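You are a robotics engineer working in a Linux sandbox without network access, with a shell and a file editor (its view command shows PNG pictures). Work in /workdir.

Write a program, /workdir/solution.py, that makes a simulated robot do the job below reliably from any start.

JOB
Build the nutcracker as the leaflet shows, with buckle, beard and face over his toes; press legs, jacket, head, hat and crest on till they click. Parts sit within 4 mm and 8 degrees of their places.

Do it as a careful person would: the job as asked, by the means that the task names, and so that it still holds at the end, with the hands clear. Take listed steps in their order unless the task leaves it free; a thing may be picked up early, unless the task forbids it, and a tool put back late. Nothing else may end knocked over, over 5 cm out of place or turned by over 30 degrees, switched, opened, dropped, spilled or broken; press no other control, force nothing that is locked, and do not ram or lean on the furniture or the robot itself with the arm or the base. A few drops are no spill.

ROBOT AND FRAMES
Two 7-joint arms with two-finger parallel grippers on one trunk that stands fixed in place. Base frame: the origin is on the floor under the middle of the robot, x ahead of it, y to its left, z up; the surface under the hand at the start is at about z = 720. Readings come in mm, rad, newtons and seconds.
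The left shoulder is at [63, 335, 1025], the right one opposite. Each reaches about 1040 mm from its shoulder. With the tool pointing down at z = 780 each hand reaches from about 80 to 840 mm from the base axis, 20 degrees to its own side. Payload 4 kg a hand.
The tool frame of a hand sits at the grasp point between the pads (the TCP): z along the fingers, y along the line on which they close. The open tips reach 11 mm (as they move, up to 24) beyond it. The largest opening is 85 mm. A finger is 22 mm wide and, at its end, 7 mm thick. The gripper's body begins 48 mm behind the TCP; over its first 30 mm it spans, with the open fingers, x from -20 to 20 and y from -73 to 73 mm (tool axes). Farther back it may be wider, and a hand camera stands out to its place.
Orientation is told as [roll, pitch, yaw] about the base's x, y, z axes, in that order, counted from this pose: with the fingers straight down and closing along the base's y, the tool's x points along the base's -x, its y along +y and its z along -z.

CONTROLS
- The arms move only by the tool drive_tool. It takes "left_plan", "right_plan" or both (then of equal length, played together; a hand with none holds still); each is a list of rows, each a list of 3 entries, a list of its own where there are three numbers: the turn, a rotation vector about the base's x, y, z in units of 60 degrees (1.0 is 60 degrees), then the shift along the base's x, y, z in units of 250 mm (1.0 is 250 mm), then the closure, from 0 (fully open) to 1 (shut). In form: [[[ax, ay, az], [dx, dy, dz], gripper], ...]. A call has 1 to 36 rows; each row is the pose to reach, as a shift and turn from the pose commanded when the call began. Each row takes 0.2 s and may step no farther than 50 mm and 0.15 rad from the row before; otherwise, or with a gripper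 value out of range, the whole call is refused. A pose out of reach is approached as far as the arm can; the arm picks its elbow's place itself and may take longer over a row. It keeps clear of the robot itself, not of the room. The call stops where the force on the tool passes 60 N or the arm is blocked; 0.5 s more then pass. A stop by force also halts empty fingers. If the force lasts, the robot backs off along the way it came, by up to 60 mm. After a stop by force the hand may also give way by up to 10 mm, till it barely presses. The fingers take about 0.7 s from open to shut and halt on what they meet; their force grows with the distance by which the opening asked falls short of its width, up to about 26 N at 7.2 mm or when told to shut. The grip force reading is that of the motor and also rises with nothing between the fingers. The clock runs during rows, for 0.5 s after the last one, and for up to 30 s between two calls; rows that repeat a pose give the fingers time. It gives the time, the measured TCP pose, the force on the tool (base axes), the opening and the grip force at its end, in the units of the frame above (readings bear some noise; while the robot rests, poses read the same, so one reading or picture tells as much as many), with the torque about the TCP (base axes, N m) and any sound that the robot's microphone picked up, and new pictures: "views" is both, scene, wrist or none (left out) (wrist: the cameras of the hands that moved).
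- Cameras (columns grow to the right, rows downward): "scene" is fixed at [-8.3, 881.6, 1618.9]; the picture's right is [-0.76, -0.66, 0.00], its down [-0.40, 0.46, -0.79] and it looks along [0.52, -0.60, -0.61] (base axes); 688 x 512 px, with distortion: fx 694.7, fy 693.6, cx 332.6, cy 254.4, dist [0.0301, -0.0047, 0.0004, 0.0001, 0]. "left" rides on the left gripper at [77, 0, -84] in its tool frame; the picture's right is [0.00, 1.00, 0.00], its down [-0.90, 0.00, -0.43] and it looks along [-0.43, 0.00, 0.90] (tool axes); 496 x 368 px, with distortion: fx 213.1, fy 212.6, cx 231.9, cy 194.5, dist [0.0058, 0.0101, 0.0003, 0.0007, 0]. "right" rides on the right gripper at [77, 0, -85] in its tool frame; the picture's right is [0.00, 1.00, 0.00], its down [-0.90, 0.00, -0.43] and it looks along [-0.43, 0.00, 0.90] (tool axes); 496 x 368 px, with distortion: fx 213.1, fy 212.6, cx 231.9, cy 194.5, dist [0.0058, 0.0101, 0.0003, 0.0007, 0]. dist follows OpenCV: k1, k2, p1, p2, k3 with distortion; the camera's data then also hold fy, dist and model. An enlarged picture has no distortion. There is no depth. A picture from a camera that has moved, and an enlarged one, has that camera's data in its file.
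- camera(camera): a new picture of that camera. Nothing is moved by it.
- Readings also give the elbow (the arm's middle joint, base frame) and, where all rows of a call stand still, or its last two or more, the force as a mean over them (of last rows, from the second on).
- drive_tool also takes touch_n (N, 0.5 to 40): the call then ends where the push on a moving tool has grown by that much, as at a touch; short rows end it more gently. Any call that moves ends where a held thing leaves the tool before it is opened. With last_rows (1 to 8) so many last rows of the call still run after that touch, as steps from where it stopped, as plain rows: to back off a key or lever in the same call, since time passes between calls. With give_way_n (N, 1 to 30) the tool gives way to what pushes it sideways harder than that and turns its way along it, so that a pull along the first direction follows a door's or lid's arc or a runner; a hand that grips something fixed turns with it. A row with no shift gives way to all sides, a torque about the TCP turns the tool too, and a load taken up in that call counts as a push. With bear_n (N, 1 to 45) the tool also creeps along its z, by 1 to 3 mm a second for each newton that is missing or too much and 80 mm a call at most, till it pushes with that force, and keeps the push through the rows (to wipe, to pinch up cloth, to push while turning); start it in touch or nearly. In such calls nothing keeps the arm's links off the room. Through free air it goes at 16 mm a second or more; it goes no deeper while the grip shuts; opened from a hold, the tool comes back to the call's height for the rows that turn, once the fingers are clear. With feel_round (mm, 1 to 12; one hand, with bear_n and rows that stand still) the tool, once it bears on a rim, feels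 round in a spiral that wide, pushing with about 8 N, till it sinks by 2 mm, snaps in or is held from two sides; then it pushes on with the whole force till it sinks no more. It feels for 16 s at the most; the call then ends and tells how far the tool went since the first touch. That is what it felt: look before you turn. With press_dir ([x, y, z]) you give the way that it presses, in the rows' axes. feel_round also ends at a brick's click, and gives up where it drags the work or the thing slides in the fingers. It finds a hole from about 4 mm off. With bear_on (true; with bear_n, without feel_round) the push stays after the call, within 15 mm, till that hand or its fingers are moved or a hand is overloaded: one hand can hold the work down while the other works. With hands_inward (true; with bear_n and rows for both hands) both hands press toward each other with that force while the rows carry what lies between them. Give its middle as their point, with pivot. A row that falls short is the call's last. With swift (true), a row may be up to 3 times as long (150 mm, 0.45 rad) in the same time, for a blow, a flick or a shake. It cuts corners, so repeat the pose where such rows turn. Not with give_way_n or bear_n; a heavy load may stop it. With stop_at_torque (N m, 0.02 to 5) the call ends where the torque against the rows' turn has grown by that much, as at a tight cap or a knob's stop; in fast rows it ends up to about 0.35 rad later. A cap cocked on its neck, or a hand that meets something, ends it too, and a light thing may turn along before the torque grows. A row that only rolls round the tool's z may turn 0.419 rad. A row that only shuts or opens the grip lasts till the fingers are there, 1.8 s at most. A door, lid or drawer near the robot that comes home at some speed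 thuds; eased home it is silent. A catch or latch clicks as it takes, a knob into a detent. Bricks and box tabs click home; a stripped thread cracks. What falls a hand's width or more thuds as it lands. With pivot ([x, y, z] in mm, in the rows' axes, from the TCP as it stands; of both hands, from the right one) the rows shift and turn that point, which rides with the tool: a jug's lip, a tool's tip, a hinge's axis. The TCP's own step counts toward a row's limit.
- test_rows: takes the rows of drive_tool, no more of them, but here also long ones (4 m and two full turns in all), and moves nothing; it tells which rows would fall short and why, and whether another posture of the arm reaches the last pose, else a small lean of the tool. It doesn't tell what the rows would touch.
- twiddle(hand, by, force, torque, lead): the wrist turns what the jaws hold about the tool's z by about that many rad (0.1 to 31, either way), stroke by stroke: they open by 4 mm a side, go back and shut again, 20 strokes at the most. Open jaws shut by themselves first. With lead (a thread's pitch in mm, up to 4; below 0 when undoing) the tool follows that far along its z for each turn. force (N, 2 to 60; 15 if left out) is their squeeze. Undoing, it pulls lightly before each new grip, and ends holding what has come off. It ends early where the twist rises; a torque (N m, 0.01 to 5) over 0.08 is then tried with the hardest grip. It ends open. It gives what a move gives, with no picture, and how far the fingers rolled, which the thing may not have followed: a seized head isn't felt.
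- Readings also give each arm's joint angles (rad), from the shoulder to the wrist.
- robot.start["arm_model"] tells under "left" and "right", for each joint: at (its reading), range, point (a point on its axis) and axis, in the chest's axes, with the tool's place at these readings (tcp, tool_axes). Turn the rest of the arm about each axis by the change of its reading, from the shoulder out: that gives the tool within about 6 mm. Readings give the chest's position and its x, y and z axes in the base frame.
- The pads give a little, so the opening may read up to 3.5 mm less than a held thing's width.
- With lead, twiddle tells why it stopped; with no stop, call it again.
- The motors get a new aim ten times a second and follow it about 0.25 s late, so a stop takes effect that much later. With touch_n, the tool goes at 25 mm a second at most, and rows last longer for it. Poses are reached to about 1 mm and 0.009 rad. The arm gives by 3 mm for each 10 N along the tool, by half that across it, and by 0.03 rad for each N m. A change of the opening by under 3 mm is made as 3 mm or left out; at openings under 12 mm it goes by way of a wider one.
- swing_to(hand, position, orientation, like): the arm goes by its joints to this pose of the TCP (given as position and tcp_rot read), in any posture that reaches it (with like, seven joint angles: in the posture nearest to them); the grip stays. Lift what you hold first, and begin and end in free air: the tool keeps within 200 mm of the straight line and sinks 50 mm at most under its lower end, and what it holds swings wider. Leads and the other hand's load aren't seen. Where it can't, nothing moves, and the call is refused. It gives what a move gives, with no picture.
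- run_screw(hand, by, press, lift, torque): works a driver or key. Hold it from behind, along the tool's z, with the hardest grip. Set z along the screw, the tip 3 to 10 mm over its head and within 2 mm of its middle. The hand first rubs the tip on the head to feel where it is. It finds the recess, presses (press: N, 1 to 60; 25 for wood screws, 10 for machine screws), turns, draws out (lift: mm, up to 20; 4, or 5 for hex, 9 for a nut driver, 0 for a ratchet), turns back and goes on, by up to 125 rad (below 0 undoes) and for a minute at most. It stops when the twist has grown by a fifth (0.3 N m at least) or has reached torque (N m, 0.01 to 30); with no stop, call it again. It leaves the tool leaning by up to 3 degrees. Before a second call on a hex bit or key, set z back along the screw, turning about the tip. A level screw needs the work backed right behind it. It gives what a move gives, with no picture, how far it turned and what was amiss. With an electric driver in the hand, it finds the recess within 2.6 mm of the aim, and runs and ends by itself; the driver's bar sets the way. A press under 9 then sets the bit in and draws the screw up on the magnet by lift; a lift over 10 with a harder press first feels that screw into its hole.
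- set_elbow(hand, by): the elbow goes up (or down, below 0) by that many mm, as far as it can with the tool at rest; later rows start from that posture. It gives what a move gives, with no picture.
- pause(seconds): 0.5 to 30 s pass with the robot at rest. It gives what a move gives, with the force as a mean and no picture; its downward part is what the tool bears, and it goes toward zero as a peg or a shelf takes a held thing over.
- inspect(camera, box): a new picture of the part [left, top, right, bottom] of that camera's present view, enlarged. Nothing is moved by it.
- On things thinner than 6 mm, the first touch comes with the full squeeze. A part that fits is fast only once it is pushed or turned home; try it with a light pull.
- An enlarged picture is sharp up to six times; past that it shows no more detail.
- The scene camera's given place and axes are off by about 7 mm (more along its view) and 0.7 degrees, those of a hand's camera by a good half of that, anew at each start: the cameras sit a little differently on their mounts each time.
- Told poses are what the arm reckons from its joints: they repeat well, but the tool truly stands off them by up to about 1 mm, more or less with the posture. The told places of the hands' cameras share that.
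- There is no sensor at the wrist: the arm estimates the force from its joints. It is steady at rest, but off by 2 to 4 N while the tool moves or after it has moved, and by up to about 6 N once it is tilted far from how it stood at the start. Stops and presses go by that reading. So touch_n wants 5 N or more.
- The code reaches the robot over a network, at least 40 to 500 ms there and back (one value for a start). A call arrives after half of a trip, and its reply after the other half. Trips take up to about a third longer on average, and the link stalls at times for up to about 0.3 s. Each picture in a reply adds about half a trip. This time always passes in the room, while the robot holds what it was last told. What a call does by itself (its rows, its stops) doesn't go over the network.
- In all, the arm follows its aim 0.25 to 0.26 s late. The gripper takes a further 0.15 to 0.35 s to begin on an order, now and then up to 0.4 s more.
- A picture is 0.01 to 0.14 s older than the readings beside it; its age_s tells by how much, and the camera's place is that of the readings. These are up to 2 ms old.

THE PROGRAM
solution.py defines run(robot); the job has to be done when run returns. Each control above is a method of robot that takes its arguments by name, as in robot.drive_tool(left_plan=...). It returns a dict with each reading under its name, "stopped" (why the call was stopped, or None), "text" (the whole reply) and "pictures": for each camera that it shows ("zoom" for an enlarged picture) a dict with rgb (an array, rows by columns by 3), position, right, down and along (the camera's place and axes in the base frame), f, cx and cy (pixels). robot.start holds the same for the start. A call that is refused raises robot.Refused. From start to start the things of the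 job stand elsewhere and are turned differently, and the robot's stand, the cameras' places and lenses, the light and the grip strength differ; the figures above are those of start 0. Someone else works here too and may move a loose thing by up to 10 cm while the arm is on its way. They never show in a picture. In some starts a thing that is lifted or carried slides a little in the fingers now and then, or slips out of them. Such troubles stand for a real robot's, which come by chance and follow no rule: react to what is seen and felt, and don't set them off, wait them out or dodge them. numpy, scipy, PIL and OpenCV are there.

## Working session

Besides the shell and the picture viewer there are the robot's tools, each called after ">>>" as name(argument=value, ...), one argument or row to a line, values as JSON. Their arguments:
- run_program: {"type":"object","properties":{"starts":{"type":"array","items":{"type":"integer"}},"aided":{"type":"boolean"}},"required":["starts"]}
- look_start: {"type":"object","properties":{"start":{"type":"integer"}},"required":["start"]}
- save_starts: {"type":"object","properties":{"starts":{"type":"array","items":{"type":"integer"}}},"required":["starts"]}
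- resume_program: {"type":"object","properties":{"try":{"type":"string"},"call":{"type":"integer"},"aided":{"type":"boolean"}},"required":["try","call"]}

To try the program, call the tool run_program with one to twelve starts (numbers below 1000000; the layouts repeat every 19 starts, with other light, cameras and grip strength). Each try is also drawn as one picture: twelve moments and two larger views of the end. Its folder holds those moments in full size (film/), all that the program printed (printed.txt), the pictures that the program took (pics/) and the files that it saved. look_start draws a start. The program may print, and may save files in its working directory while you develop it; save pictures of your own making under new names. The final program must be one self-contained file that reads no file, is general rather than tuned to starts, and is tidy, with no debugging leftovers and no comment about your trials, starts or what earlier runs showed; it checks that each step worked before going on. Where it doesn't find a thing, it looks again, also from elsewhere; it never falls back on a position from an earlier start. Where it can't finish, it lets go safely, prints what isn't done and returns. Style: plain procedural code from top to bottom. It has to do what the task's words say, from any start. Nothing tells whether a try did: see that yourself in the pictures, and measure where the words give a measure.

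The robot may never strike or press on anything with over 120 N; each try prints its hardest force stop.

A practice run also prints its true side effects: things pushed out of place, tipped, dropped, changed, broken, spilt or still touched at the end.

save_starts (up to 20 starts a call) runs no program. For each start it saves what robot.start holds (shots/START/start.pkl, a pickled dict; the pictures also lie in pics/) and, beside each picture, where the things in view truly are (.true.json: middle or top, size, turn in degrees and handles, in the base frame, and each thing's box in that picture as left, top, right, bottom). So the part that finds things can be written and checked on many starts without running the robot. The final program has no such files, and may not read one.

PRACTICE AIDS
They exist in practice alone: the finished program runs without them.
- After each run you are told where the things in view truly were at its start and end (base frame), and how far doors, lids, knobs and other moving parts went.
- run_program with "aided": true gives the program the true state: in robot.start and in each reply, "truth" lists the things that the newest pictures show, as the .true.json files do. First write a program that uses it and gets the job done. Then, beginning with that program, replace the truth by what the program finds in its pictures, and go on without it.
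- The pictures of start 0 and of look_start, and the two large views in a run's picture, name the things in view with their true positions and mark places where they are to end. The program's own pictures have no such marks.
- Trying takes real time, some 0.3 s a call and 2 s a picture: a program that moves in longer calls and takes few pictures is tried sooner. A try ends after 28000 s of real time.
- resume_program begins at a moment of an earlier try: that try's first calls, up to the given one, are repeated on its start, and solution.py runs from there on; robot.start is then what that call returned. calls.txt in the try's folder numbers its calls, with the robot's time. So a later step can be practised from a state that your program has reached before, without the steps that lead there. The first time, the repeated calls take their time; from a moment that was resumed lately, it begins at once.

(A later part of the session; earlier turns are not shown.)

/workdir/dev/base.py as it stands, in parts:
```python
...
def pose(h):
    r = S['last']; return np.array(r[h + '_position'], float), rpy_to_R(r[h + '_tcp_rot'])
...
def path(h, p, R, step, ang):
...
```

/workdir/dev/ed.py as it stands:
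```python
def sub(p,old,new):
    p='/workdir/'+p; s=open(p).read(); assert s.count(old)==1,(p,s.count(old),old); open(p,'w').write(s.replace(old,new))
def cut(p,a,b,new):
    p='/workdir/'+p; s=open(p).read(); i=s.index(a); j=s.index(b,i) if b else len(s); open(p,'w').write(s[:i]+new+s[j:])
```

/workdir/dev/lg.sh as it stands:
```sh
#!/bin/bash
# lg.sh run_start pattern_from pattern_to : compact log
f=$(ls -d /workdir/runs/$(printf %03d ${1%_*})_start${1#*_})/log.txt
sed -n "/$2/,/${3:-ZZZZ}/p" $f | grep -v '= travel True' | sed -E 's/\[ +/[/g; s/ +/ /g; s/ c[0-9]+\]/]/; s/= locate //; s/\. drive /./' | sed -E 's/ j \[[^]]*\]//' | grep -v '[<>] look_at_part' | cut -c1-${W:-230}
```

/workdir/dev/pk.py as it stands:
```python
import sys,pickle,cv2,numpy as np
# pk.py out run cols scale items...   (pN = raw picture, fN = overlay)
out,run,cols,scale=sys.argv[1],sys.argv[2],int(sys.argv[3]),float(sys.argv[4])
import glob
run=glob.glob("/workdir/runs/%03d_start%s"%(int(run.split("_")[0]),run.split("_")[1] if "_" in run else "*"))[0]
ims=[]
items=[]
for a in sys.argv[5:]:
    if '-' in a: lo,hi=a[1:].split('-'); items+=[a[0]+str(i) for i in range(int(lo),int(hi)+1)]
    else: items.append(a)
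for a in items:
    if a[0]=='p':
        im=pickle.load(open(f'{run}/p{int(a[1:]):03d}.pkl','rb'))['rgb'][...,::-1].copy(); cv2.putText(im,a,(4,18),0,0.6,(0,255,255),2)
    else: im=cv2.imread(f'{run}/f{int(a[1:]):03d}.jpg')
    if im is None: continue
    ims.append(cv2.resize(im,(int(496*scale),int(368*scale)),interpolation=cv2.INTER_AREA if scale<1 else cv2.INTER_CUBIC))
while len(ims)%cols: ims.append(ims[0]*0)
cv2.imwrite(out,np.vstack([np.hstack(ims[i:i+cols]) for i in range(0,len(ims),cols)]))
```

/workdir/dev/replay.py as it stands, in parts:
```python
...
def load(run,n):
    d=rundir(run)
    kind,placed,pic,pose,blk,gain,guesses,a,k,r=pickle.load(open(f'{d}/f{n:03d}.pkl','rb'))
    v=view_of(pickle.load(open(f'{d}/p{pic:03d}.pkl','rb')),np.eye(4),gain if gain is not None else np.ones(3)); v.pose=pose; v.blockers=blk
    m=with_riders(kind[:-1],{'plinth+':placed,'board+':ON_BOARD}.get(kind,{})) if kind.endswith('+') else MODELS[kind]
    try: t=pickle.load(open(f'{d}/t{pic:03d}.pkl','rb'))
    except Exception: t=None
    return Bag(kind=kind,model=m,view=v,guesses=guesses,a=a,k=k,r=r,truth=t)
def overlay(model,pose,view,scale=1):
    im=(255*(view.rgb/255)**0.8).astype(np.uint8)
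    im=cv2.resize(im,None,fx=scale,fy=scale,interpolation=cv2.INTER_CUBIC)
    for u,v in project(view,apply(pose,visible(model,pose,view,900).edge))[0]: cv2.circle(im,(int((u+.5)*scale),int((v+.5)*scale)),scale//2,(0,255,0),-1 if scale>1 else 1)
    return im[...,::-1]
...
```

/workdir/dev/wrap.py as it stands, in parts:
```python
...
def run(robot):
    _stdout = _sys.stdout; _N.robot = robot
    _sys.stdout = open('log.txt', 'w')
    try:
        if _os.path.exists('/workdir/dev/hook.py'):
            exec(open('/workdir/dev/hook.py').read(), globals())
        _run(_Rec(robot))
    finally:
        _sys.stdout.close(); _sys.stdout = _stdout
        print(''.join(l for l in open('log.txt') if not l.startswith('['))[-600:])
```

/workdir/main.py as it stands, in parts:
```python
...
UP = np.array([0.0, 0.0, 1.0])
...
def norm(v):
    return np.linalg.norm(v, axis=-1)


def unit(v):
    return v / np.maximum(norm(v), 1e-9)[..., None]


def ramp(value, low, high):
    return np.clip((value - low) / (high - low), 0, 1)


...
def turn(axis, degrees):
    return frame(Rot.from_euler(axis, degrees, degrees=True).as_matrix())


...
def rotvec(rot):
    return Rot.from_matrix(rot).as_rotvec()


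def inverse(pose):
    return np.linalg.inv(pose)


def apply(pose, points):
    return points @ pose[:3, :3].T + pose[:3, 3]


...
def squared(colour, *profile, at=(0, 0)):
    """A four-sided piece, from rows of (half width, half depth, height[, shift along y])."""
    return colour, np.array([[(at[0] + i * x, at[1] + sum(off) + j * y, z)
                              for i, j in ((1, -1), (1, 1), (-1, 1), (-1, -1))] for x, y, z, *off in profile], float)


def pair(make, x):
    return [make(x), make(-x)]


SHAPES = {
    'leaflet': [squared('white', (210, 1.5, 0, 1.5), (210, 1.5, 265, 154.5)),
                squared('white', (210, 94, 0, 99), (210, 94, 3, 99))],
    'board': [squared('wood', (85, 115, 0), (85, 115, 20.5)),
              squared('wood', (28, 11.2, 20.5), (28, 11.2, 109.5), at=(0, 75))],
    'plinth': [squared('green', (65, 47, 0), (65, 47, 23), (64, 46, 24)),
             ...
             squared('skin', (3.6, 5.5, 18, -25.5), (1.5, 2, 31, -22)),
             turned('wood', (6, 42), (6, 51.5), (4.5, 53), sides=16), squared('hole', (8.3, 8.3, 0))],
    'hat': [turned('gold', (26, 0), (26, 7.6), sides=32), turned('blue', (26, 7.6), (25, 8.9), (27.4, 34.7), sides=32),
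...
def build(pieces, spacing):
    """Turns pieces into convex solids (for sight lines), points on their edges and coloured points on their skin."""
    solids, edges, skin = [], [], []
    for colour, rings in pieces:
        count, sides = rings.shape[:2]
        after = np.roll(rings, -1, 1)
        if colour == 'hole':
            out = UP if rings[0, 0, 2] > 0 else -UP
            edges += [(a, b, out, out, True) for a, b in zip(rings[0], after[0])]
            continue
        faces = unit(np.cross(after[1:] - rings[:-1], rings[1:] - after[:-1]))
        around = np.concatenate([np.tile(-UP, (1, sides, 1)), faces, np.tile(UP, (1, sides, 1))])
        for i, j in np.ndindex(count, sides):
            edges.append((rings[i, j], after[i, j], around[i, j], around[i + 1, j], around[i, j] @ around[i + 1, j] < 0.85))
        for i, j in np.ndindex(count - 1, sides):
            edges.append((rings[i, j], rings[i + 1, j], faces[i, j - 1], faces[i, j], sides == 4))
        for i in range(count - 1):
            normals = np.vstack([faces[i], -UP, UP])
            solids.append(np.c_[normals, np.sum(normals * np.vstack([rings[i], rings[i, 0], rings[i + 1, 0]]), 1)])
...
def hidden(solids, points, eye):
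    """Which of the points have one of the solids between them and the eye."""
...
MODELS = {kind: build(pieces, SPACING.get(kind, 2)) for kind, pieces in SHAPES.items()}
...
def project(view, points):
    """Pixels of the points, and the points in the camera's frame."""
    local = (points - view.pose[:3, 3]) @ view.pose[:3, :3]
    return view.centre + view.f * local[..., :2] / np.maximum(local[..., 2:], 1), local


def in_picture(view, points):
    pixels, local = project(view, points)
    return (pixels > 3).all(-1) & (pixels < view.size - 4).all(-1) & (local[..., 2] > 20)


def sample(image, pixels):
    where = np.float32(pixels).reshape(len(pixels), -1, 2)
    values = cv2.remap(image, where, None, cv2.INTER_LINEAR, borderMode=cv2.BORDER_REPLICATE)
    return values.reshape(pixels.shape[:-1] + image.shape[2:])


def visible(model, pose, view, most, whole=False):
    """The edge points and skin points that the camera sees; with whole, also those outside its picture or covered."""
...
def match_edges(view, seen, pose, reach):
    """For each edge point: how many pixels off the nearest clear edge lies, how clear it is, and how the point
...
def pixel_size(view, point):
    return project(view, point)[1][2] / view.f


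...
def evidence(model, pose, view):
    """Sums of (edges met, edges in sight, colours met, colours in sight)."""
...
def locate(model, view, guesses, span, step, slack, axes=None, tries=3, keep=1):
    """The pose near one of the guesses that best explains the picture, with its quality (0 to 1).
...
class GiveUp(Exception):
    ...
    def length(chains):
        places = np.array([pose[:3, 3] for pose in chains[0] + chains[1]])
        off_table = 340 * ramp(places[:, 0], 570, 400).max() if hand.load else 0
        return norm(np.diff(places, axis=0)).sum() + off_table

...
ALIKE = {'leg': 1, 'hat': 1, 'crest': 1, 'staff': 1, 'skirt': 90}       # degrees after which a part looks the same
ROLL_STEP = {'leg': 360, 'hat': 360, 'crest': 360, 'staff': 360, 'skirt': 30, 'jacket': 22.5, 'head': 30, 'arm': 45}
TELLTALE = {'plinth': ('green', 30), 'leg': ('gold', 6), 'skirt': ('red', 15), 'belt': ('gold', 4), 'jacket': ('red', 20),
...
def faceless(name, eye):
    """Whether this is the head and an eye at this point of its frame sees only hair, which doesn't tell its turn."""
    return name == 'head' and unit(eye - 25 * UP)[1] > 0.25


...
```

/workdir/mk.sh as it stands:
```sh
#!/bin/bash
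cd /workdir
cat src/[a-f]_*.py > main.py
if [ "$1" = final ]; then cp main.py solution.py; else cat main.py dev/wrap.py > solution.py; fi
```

View /tmp/a.png

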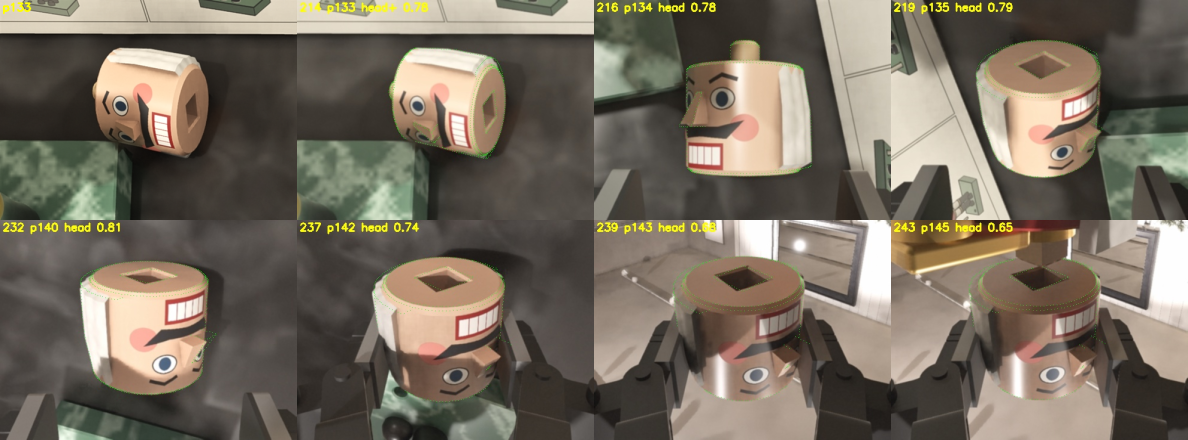

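```bash
cd /workdir && cat > dev/unwrap.py <<'EOF'
import sys,re; sys.path.insert(0,'/workdir/dev')
from replay import *
A,Z=np.meshgrid(np.radians(np.arange(-80,80.01,0.25)),np.arange(42,-0.01,-0.1))
R=23.6+0.4*Z/41
P=np.dstack([R*np.sin(A),-R*np.cos(A),Z]); N=np.dstack([np.sin(A),-np.cos(A),0*Z])
acc=0;W=0;n=0
for log in sorted(glob.glob('/workdir/runs/03[46]_*/log.txt')):
    run=log.split('/')[-2]; run=run[:3]+'_'+run[9:]
    for l in open(log):
        m=re.search(r'locate f(\d+) p\d+ head q(0.[89]\d).*ERR \[(.*)\] yaw (-?\d+) tilt (\d+)/(\d+)',l)
        if not m or int(m.group(6))>2 or abs(int(m.group(4)))>0: continue
        f=load(run,int(m.group(1))); pose=f.r.pose
        eye=apply(inverse(pose),f.view.pose[:3,3]); c=np.sum(unit(eye-P)*N,-1)
        w=np.clip(c-0.45,0,1)**2*in_picture(f.view,apply(pose,P))
        if w.max()<0.02: continue
        w=w*~cv2.resize(np.uint8(hidden(f.view.blockers,apply(pose,P[::8,::8].reshape(-1,3)),f.view.pose[:3,3]).reshape(P[::8,::8].shape[:2])),w.shape[::-1]).astype(bool) if f.view.blockers else w
        acc=acc+w[...,None]*sample(f.view.rgb,project(f.view,apply(pose,P))[0]); W=W+w; n+=1
im=np.uint8(np.clip(acc/np.maximum(W,1e-9)[...,None]*1.2,0,255))[...,::-1].copy(); print(n)
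for a in range(-80,81,10): cv2.line(im,((a+80)*4,0),((a+80)*4,8),(255,0,0)); cv2.putText(im,str(a),((a+80)*4-8,20),0,0.35,(255,0,0))
for z in range(0,43,5): cv2.line(im,(0,(42-z)*10),(10,(42-z)*10),(255,0,0)); cv2.putText(im,str(z),(12,(42-z)*10+4),0,0.35,(255,0,0))
cv2.imwrite('/tmp/a.png',im)
EOF
python3 dev/unwrap.py
```

```text
14
```

View /tmp/a.png

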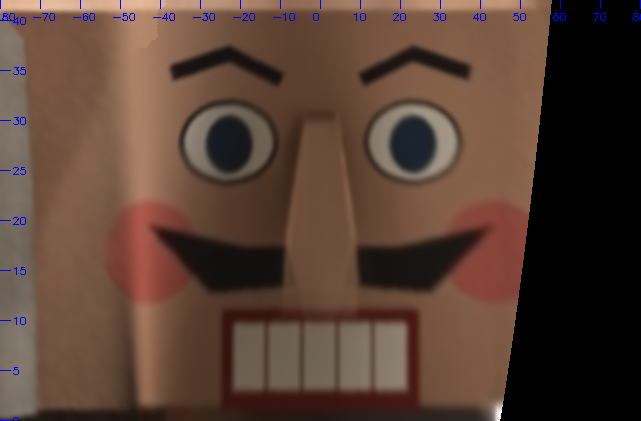

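```bash
cd /workdir && cat > /tmp/e.py <<'EOF'
import sys; sys.path.insert(0,'/workdir/dev')
from ed import *
sub('src/a_shapes.py','''def pair(make, x):''','''def painted(radius, corners):
    """An outline on a round piece, from corners given as (degrees from the front, height)."""
    a, z = np.hstack(np.linspace(corners, np.roll(corners, -1, 0), 1 + 16 // len(corners), endpoint=False)).reshape(-1, 2).T
    return 'paint', np.c_[radius * np.sin(np.radians(a)), -radius * np.cos(np.radians(a)), z][None]


def pair(make, x):''')
sub('src/a_shapes.py','''squared('hole', (8.3, 8.3, 0))],''','''squared('hole', (8.3, 8.3, 0)),
             painted(23.7, [(-22, 2.9), (22, 2.9), (22, 9.8), (-22, 9.8)]),
             *pair(lambda x: painted(23.8, [(42.5 * x, 19.4), (20 * x, 17.4), (9 * x, 17.3), (9 * x, 13.2), (27.5 * x, 12.8)]), 1),
             *pair(lambda x: painted(23.9, [(x + 5.8 * np.cos(a), 27.6 + 2.9 * np.sin(a)) for a in np.arange(17) * 0.37]), 23)],''')
sub('src/a_shapes.py','''        if colour == 'hole':
            out = UP if rings[0, 0, 2] > 0 else -UP
            edges += [(a, b, out, out, True) for a, b in zip(rings[0], after[0])]
            continue
''','''        if colour in ('hole', 'paint'):
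            outs = unit(rings[0] * [1, 1, 0]) if colour == 'paint' else [UP if rings[0, 0, 2] > 0 else -UP] * sides
            edges += [(a, b, out, out, True) for a, b, out in zip(rings[0], after[0], outs)]
            continue
''')
sub('src/d_look.py',"'jacket': 22.5, 'head': 30,","'jacket': 22.5, 'head': 15,")
EOF
cp main.py /tmp/main_old.py; python3 /tmp/e.py && ./mk.sh && cat > dev/t_head.py <<'EOF'
import sys,re; sys.path.insert(0,'/workdir/dev')
from replay import *
rows=[];ims=[]
for log in sorted(glob.glob('/workdir/runs/036_*/log.txt'))+['/workdir/runs/038_start305/log.txt']:
    run=log.split('/')[-2]; run=run[:3]+'_'+run[9:]; last=None
    for l in open(log):
        m=re.search(r'locate f(\d+) p(\d+) head q(\d.\d\d).*ERR \[(.*)\] yaw (-?\d+) tilt (\d+)/(\d+)',l)
        if not m or m.group(2)==last or float(m.group(3))<0.6 or (run=='038_305' and int(m.group(1))>245): continue
        last=m.group(2); f=load(run,int(m.group(1))); t=[t for t in f.truth if 'head' in t['name']][0]
        g=[f.r.pose@turn('z',a) for a in (0,-6,6,-12,12)]
        ax=np.linalg.qr(f.r.pose[:3,:3])[0]; r=locate(f.model,f.view,g,(0,0,0),1.5,(2,2,1,1,1,6),f.r.pose[:3,:3],keep=5)
        yaw=(np.degrees(np.arctan2(r.pose[1,0],r.pose[0,0]))-t['yaw']+180)%360-180
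        fl=faceless('head',apply(inverse(r.pose),f.view.pose[:3,3]))
        roll=np.degrees(rotvec(f.r.pose[:3,:3].T@r.pose[:3,:3])[2])
        rows.append(f"{run[4:]}f{m.group(1)}{'B' if fl else ''}{'L' if int(m.group(7))>45 else ''} q{m.group(3)[1:]}>{r.quality:.2f} y{m.group(5)}>{yaw:.0f} r{roll:.0f}")
        if run=='038_305' and m.group(1) in('214','232','236','243'): ims.append(overlay(f.model,r.pose,f.view))
print(' | '.join(rows)); cv2.imwrite('/tmp/a.png',cv2.resize(np.hstack(ims),None,fx=0.6,fy=0.6))
EOF
python3 dev/t_head.py
```

```text
200f101 q.93>0.94 y0>0 r0 | 200f103 q.75>0.75 y165>158 r-7 | 200f105 q.86>0.88 y-41>-40 r0 | 200f107 q.92>0.92 y-0>0 r0 | 200f109 q.74>0.73 y175>173 r-2 | 200f111 q.94>0.95 y0>0 r0 | 200f113 q.88>0.88 y-173>-172 r1 | 200f115 q.90>0.90 y-0>0 r0 | 200f117 q.81>0.81 y157>156 r-1 | 200f119 q.80>0.77 y-31>-21 r10 | 200f121 q.94>0.94 y-0>0 r0 | 200f123 q.86>0.87 y-174>-175 r-1 | 200f125 q.77>0.77 y-62>-51 r11 | 200f127 q.69>0.68 y-62>-49 r14 | 200f128 q.71>0.72 y-70>-53 r16 | 200f131 q.68>0.68 y-70>-53 r16 | 200f134 q.73>0.74 y-54>-43 r11 | 200f137 q.75>0.77 y-39>-27 r12 | 200f141B q.79>0.83 y-38>-22 r16 | 200f144 q.77>0.78 y-39>-28 r11 | 200f148B q.79>0.83 y-38>-22 r17 | 200f151B q.78>0.82 y-37>-21 r16 | 200f155B q.79>0.82 y-38>-22 r16 | 200f158 q.84>0.88 y-33>-23 r10 | 200f160 q.89>0.89 y-36>-37 r-1 | 200f162 q.90>0.89 y-37>-26 r10 | 200f163 q.77>0.77 y-32>-18 r14 | 200f165 q.90>0.88 y-1>-0 r0 | 200f167 q.94>0.94 y-0>-0 r0 | 200f168 q.94>0.94 y-0>-0 r-0 | 200f169 q.88>0.88 y0>0 r-0 | 200f171 q.89>0.89 y-0>-0 r-0 | 200f172 q.80>0.80 y0>0 r-0 | 201f101 q.81>0.83 y3>3 r-0 | 201f103 q.69>0.72 y5>1 r-4 | 201f104 q.80>0.80 y5>3 r-3 | 201f107 q.78>0.80 y5>2 r-3 | 201f111 q.80>0.79 y5>2 r-3 | 201f114 q.89>0.90 y3>2 r-1 | 202f110 q.88>0.89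 y0>0 r0 | 202f112 q.80>0.82 y0>0 r-0 | 202f113 q.82>0.84 y1>0 r-0 | 202f116 q.77>0.79 y1>1 r-0 | 202f120 q.80>0.82 y0>0 r-0 | 202f123 q.90>0.90 y1>1 r0 | 203f97 q.89>0.90 y1>1 r-0 | 203f99 q.91>0.92 y2>1 r-1 | 203f100 q.89>0.89 y2>1 r-1 | 203f101 q.83>0.84 y2>0 r-2 | 203f105 q.85>0.85 y3>1 r-1 | 203f108 q.78>0.79 y2>1 r-1 | 204f95 q.90>0.90 y-1>-1 r0 | 204f97 q.91>0.92 y-1>-1 r0 | 204f99 q.90>0.91 y-1>-1 r0 | 204f100 q.87>0.88 y-1>-1 r1 | 204f106BL q.79>0.79 y179>179 r-0 | 204f108L q.83>0.85 y0>1 r-0 | 204f110L q.91>0.92 y0>0 r-0 | 204f111L q.90>0.91 y0>0 r-1 | 204f112 q.82>0.83 y1>1 r-1 | 204f116 q.79>0.82 y1>0 r-1 | 204f119 q.75>0.76 y2>2 r-0 | 206f103 q.92>0.92 y-1>-1 r-0 | 206f105 q.91>0.92 y-1>-1 r-0 | 206f106 q.91>0.92 y-1>-0 r0 | 206f107 q.93>0.94 y-0>-0 r0 | 206f109 q.93>0.94 y-1>-1 r0 | 206f110 q.92>0.92 y-1>-1 r0 | 207f84 q.88>0.89 y-2>-2 r0 | 207f86 q.87>0.88 y-2>-2 r0 | 207f88 q.82>0.85 y-3>-2 r1 | 207f89 q.78>0.79 y-3>-2 r1 | 207f92 q.82>0.83 y-3>-2 r1 | 207f96 q.81>0.81 y-2>-0 r2 | 207f99 q.90>0.90 y-1>-1 r1 | 208f92 q.90>0.90 y-1>-1 r0 | 208f94B q.84>0.85 y-7>-20 r-12 | 208f96B q.67>0.67 y-10>-13 r-3 | 208f97B q.79>0.79 y0>-1 r-1 | 208f100B q.87>0.87 y-1>-5 r-5 | 208f102B q.87>0.89 y-1>-8 r-7 | 208f103B q.86>0.86 y-2>-9 r-7 | 209f110 q.83>0.85 y-0>-0 r0 | 209f112 q.87>0.88 y-1>-1 r0 | 209f113 q.78>0.80 y-0>-0 r0 | 209f116 q.84>0.86 y-1>-0 r0 | 209f119 q.89>0.90 y1>1 r-0 | 209f121 q.92>0.93 y1>1 r0 | 209f122 q.89>0.90 y1>1 r-0 | 209f123 q.91>0.92 y1>1 r0 | 209f125 q.91>0.92 y0>0 r0 | 209f126 q.84>0.85 y1>1 r0 | 210f91 q.82>0.85 y-2>-2 r0 | 210f93 q.85>0.85 y-3>-1 r2 | 210f94 q.84>0.84 y-3>-1 r2 | 210f97 q.88>0.88 y-3>-2 r1 | 210f99 q.86>0.86 y-2>-1 r1 | 210f102 q.86>0.87 y-2>-2 r1 | 211f102 q.90>0.90 y-0>-0 r0 | 211f104 q.91>0.92 y-0>0 r0 | 211f105 q.88>0.89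 y-1>-1 r0 | 211f106 q.86>0.87 y-0>0 r0 | 211f108 q.87>0.88 y0>0 r0 | 211f109 q.74>0.77 y0>0 r0 | 305f208 q.87>0.89 y-0>-0 r0 | 305f210 q.84>0.86 y-1>0 r1 | 305f211 q.82>0.84 y-1>-1 r1 | 305f215BL q.74>0.75 y180>-180 r10 | 305f216L q.78>0.82 y-0>0 r1 | 305f219L q.79>0.79 y-1>-1 r-0 | 305f222L q.78>0.79 y-1>-1 r-1 | 305f225L q.72>0.76 y-1>0 r-1 | 305f226L q.68>0.71 y-1>-1 r1 | 305f229L q.70>0.73 y-1>-1 r1 | 305f232L q.81>0.80 y0>0 r11 | 305f235L q.76>0.75 y-0>0 r11 | 305f236L q.75>0.76 y-0>0 r7 | 305f239 q.68>0.68 y-11>-10 r1 | 305f243 q.65>0.66 y-11>-3 r8
```

View /tmp/a.png

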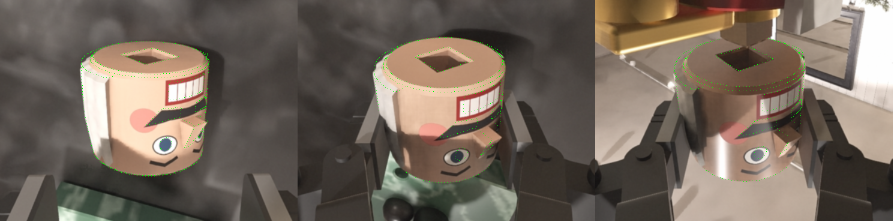

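```bash
cd /workdir && W=130 dev/lg.sh 36_200 'fit_part head' 'fit_part hat' | grep "f[0-9]* p\|plan" | head -24 | cut -c1-130; python3 dev/pk.py /tmp/a.png 36_200 4 0.6 f101 f103 f105 f113 f117 f125 f128 f160
```

```text
[265 t439] = plan head right w48.0 lean0 tilt 25 at [671.4 -246.3 755.4] goal 0 end [647.1 93.4 916. ][0. 0. 67.1]
[271 t452] f97 p84 head q0.06 e0.14 c0.01 n3 [660.3 -237.1 720.2][-0.2 -0.1 -40.6] ERR [32. -71.5 0.7] yaw 1 tilt 0/0
[271 t452] f98 p84 head q0.14 e0.07 c0.44 n327 [692.3 -283.4 751.6]zyz[120.6 101.5 61.5] ERR [53.1 -93.8 -1.4] yaw -101 tilt 102/0
[275 t456] f99 p86 head+ q0.83 e0.87 c0.77 n325 [629.9 -165. 720.1][0.1 -0.2 -42.6] ERR [1.5 0.6 0.6] yaw -1 tilt 0/0
[276 t456] f100 p87 head+ q0.42 e0.28 c0.79 n325 [488.1 -190.8 751.6]zyz[0.3 101.5 120. ] ERR [-113.3 -22.7 -1.4] yaw 126 tilt 101
[276 t456] = plan head right w48.0 lean0 tilt 25 at [629.7 -162.5 755.4] goal 0 end [647.1 93.4 916. ][0. 0. 67.1]
[279 t464] f101 p88 head q0.93 e0.89 c1.00 n3 [629.7 -164.6 720.8][0. -0.1 -41.9] ERR [1.3 1. 1.3] yaw 0 tilt 0/0
[279 t464] f102 p88 head q0.92 e0.89 c0.99 n39 [629.8 -164.3 720.5][-0.3 -0.1 124.2] ERR [4.3 3.7 1. ] yaw 166 tilt 0/0
[279 t464] = plan head left w48.0 lean0 tilt 25 at [627.2 -164. 755.8] goal 0 end [647.1 93.4 916. ][0. 0. 67.1]
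[284 t472] f103 p89 head q0.75 e0.85 c0.64 n3 [629.9 -165.1 720.3][-0.5 -0.1 123.2] ERR [4.4 2.8 0.9] yaw 165 tilt 0/0
[284 t472] f104 p89 head q0.75 e0.85 c0.62 n39 [629.5 -165.4 719.8][-0.1 0.1 -81.9] ERR [0.6 1.3 0.3] yaw -40 tilt 0/0
[284 t472] = plan head right w48.0 lean0 tilt 12 at [630.3 -164.5 755.5] goal 0 end [647.1 93.4 916. ][0. 0. 67.1]
[289 t481] f105 p90 head q0.86 e0.79 c0.96 n3 [629.7 -164.5 720.4][0.1 0.2 -82.5] ERR [0.7 2.1 0.9] yaw -41 tilt 0/0
[289 t481] f106 p90 head q0.90 e0.85 c0.97 n39 [629.7 -164.7 720.5][0.1 -0.1 -42.2] ERR [1.3 0.8 1. ] yaw -0 tilt 0/0
[289 t481] = plan head right w48.0 lean0 tilt 25 at [629.5 -162.3 755.7] goal 0 end [647.1 93.4 916. ][0. 0. 67.1]
[292 t484] f107 p91 head q0.92 e0.93 c0.90 n3 [629.5 -164.7 720.9][0. -0. -42.1] ERR [1.1 0.9 1.4] yaw -0 tilt 0/0
[292 t484] f108 p91 head q0.90 e0.90 c0.89 n39 [629.6 -164.4 720.5][-0.3 -0. 134.4] ERR [3.9 3.8 1. ] yaw 176 tilt 0/0
[292 t484] = plan head left w48.0 lean0 tilt 25 at [627. -164.6 755.7] goal 0 end [647.1 93.4 916. ][0. 0. 67.1]
[297 t493] f109 p92 head q0.74 e0.85 c0.59 n3 [629.9 -165.2 720.3][-0.5 -0. 133. ] ERR [4.2 3. 0.8] yaw 175 tilt 0/0
[297 t493] f110 p92 head q0.74 e0.88 c0.55 n327 [629.6 -165.6 719.8][-0.1 -0. -42.5] ERR [1.3 -0. 0.3] yaw -0 tilt 0/0
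[297 t493] = plan head right w48.0 lean0 tilt 25 at [629.5 -163.1 755.1] goal 0 end [647.1 93.4 916. ][0. 0. 67.1]
[302 t502] f111 p93 head q0.94 e0.91 c0.99 n3 [629.6 -164.5 720.6][-0.2 0. -41.9] ERR [1.3 1.1 1.1] yaw 0 tilt 0/0
[302 t502] f112 p93 head q0.93 e0.89 c0.99 n39 [629.8 -164.2 720.4][-0.3 0. 145.3] ERR [3.8 4.3 0.9] yaw -173 tilt 0/0
[302 t502] = plan head right w48.0 lean0 tilt 25 at [630.1 -166.8 755.7] goal 0 end [647.1 93.4 916. ][0. 0. 67.1]
```

View /tmp/a.png

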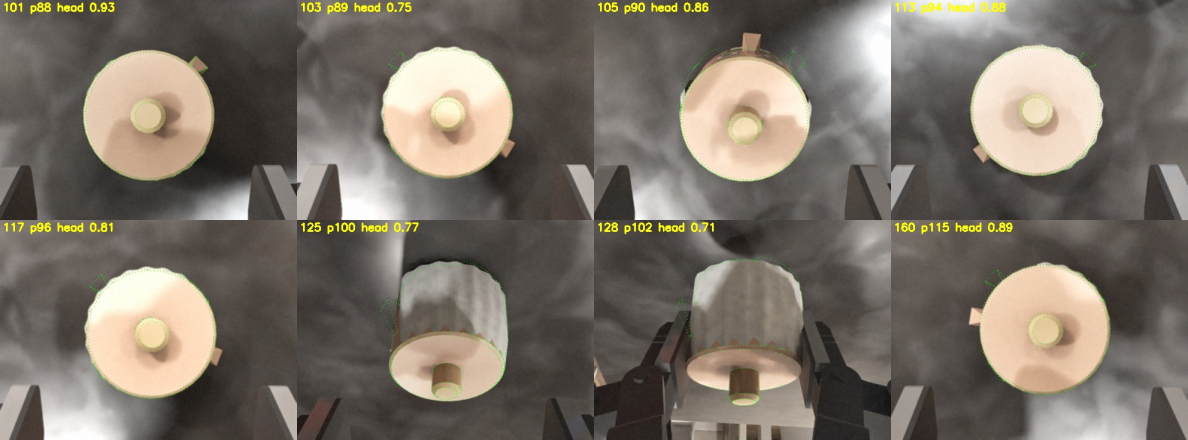

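```bash
cd /workdir && cat > dev/t_face.py <<'EOF'
import sys,re,os; sys.path.insert(0,'/workdir/dev')
from replay import *
FACE=build(SHAPES['head'][2:3]+SHAPES['head'][5:],1); FACE.solids=MODELS['head'].solids
out=[]
for log in sorted(glob.glob('/workdir/runs/03[1468]_*/log.txt')):
    run=log.split('/')[-2]; run=run[:3]+'_'+run[9:]; last=None
    for l in open(log):
        m=re.search(r'locate f(\d+) p(\d+) head\+? q(\d.\d\d).*ERR \[(.*)\] yaw (-?\d+) tilt (\d+)/(\d+)',l) or re.search(r'locate f(\d+) p(\d+) head\+ q(\d.\d\d)',l)
        if not m or m.group(2)==last or float(m.group(3))<0.6 or (run=='038_305' and int(m.group(1))>245): continue
        last=m.group(2); f=load(run,int(m.group(1))); t=[t for t in f.truth or [] if 'head' in t['name']]
        if not t or t[0]['tilt']>10 or f.r.pose[2,2]<0.9 or norm(apply(f.r.pose,MODELS['head'].middle)-t[0]['centre'])>9: continue
        true=f.r.pose@turn('z',t[0]['yaw']-np.degrees(np.arctan2(f.r.pose[1,0],f.r.pose[0,0])))
        S=[]
        for a in range(-180,180,3):
            p=true@turn('z',a); seen=visible(FACE,p,f.view,1500); near=max(0.6/pixel_size(f.view,p[:3,3]),1.2)
            e=[0,0,0,0]
            if len(seen.edge):
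                off,clear,_=match_edges(f.view,seen,p,near); e[:2]=seen.length@(clear*ramp(np.abs(off),1.6*near,0.6*near)),seen.length.sum()
            if len(seen.skin):
                e[2:]=seen.area@sample(np.ascontiguousarray(f.view.like[...,3]),project(f.view,apply(p,seen.skin))[0])[...].ravel(),seen.area.sum()
            S.append(np.r_[e,evidence(MODELS['head'],p,f.view)])
        out.append((run,int(m.group(1)),unit(apply(inverse(true),f.view.pose[:3,3])-25*UP),np.array(S)))
pickle.dump(out,open('/tmp/face.pkl','wb')); print(len(out))
EOF
time python3 dev/t_face.py
```

```text
283
real	6m32.772s
user	6m31.879s
sys	0m0.330s
```

```bash
cd /workdir && wc -l src/*.py && ls dev && cat mk.sh && cat dev/t_face.py
```

```text
  208 src/a_shapes.py
  233 src/b_vision.py
  376 src/c_arm.py
  461 src/d_look.py
  208 src/e_plan.py
  354 src/f_steps.py
 1840 total
an.py
base.py
dims.py
ed.py
errs.py
fit1.py
fit2.pkl
fit2.py
flow_all.sh
geo.py
hk.sh
hook_drop.py
lay.py
leaflets.json
lg.sh
moved.py
pk.py
qs.py
replay.py
resume_hook.py
sheet.py
t.py
t_board.py
t_face.py
t_fall.py
t_flow.py
t_foot.py
t_hand.py
t_head.py
t_jit.py
t_leads.py
t_leaf2.py
t_leaflet.py
t_lean.py
t_plan.py
t_state.py
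truth.py
unwrap.py
wrap.py
#!/bin/bash
cd /workdir
cat src/[a-f]_*.py > main.py
if [ "$1" = final ]; then cp main.py solution.py; else cat main.py dev/wrap.py > solution.py; fi
import sys,re,os; sys.path.insert(0,'/workdir/dev')
from replay import *
FACE=build(SHAPES['head'][2:3]+SHAPES['head'][5:],1); FACE.solids=MODELS['head'].solids
out=[]
for log in sorted(glob.glob('/workdir/runs/03[1468]_*/log.txt')):
    run=log.split('/')[-2]; run=run[:3]+'_'+run[9:]; last=None
    for l in open(log):
        m=re.search(r'locate f(\d+) p(\d+) head\+? q(\d.\d\d).*ERR \[(.*)\] yaw (-?\d+) tilt (\d+)/(\d+)',l) or re.search(r'locate f(\d+) p(\d+) head\+ q(\d.\d\d)',l)
        if not m or m.group(2)==last or float(m.group(3))<0.6 or (run=='038_305' and int(m.group(1))>245): continue
        last=m.group(2); f=load(run,int(m.group(1))); t=[t for t in f.truth or [] if 'head' in t['name']]
        if not t or t[0]['tilt']>10 or f.r.pose[2,2]<0.9 or norm(apply(f.r.pose,MODELS['head'].middle)-t[0]['centre'])>9: continue
        true=f.r.pose@turn('z',t[0]['yaw']-np.degrees(np.arctan2(f.r.pose[1,0],f.r.pose[0,0])))
        S=[]
        for a in range(-180,180,3):
            p=true@turn('z',a); seen=visible(FACE,p,f.view,1500); near=max(0.6/pixel_size(f.view,p[:3,3]),1.2)
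            e=[0,0,0,0]
            if len(seen.edge):
                off,clear,_=match_edges(f.view,seen,p,near); e[:2]=seen.length@(clear*ramp(np.abs(off),1.6*near,0.6*near)),seen.length.sum()
            if len(seen.skin):
                e[2:]=seen.area@sample(np.ascontiguousarray(f.view.like[...,3]),project(f.view,apply(p,seen.skin))[0])[...].ravel(),seen.area.sum()
            S.append(np.r_[e,evidence(MODELS['head'],p,f.view)])
        out.append((run,int(m.group(1)),unit(apply(inverse(true),f.view.pose[:3,3])-25*UP),np.array(S)))
pickle.dump(out,open('/tmp/face.pkl','wb')); print(len(out))
```

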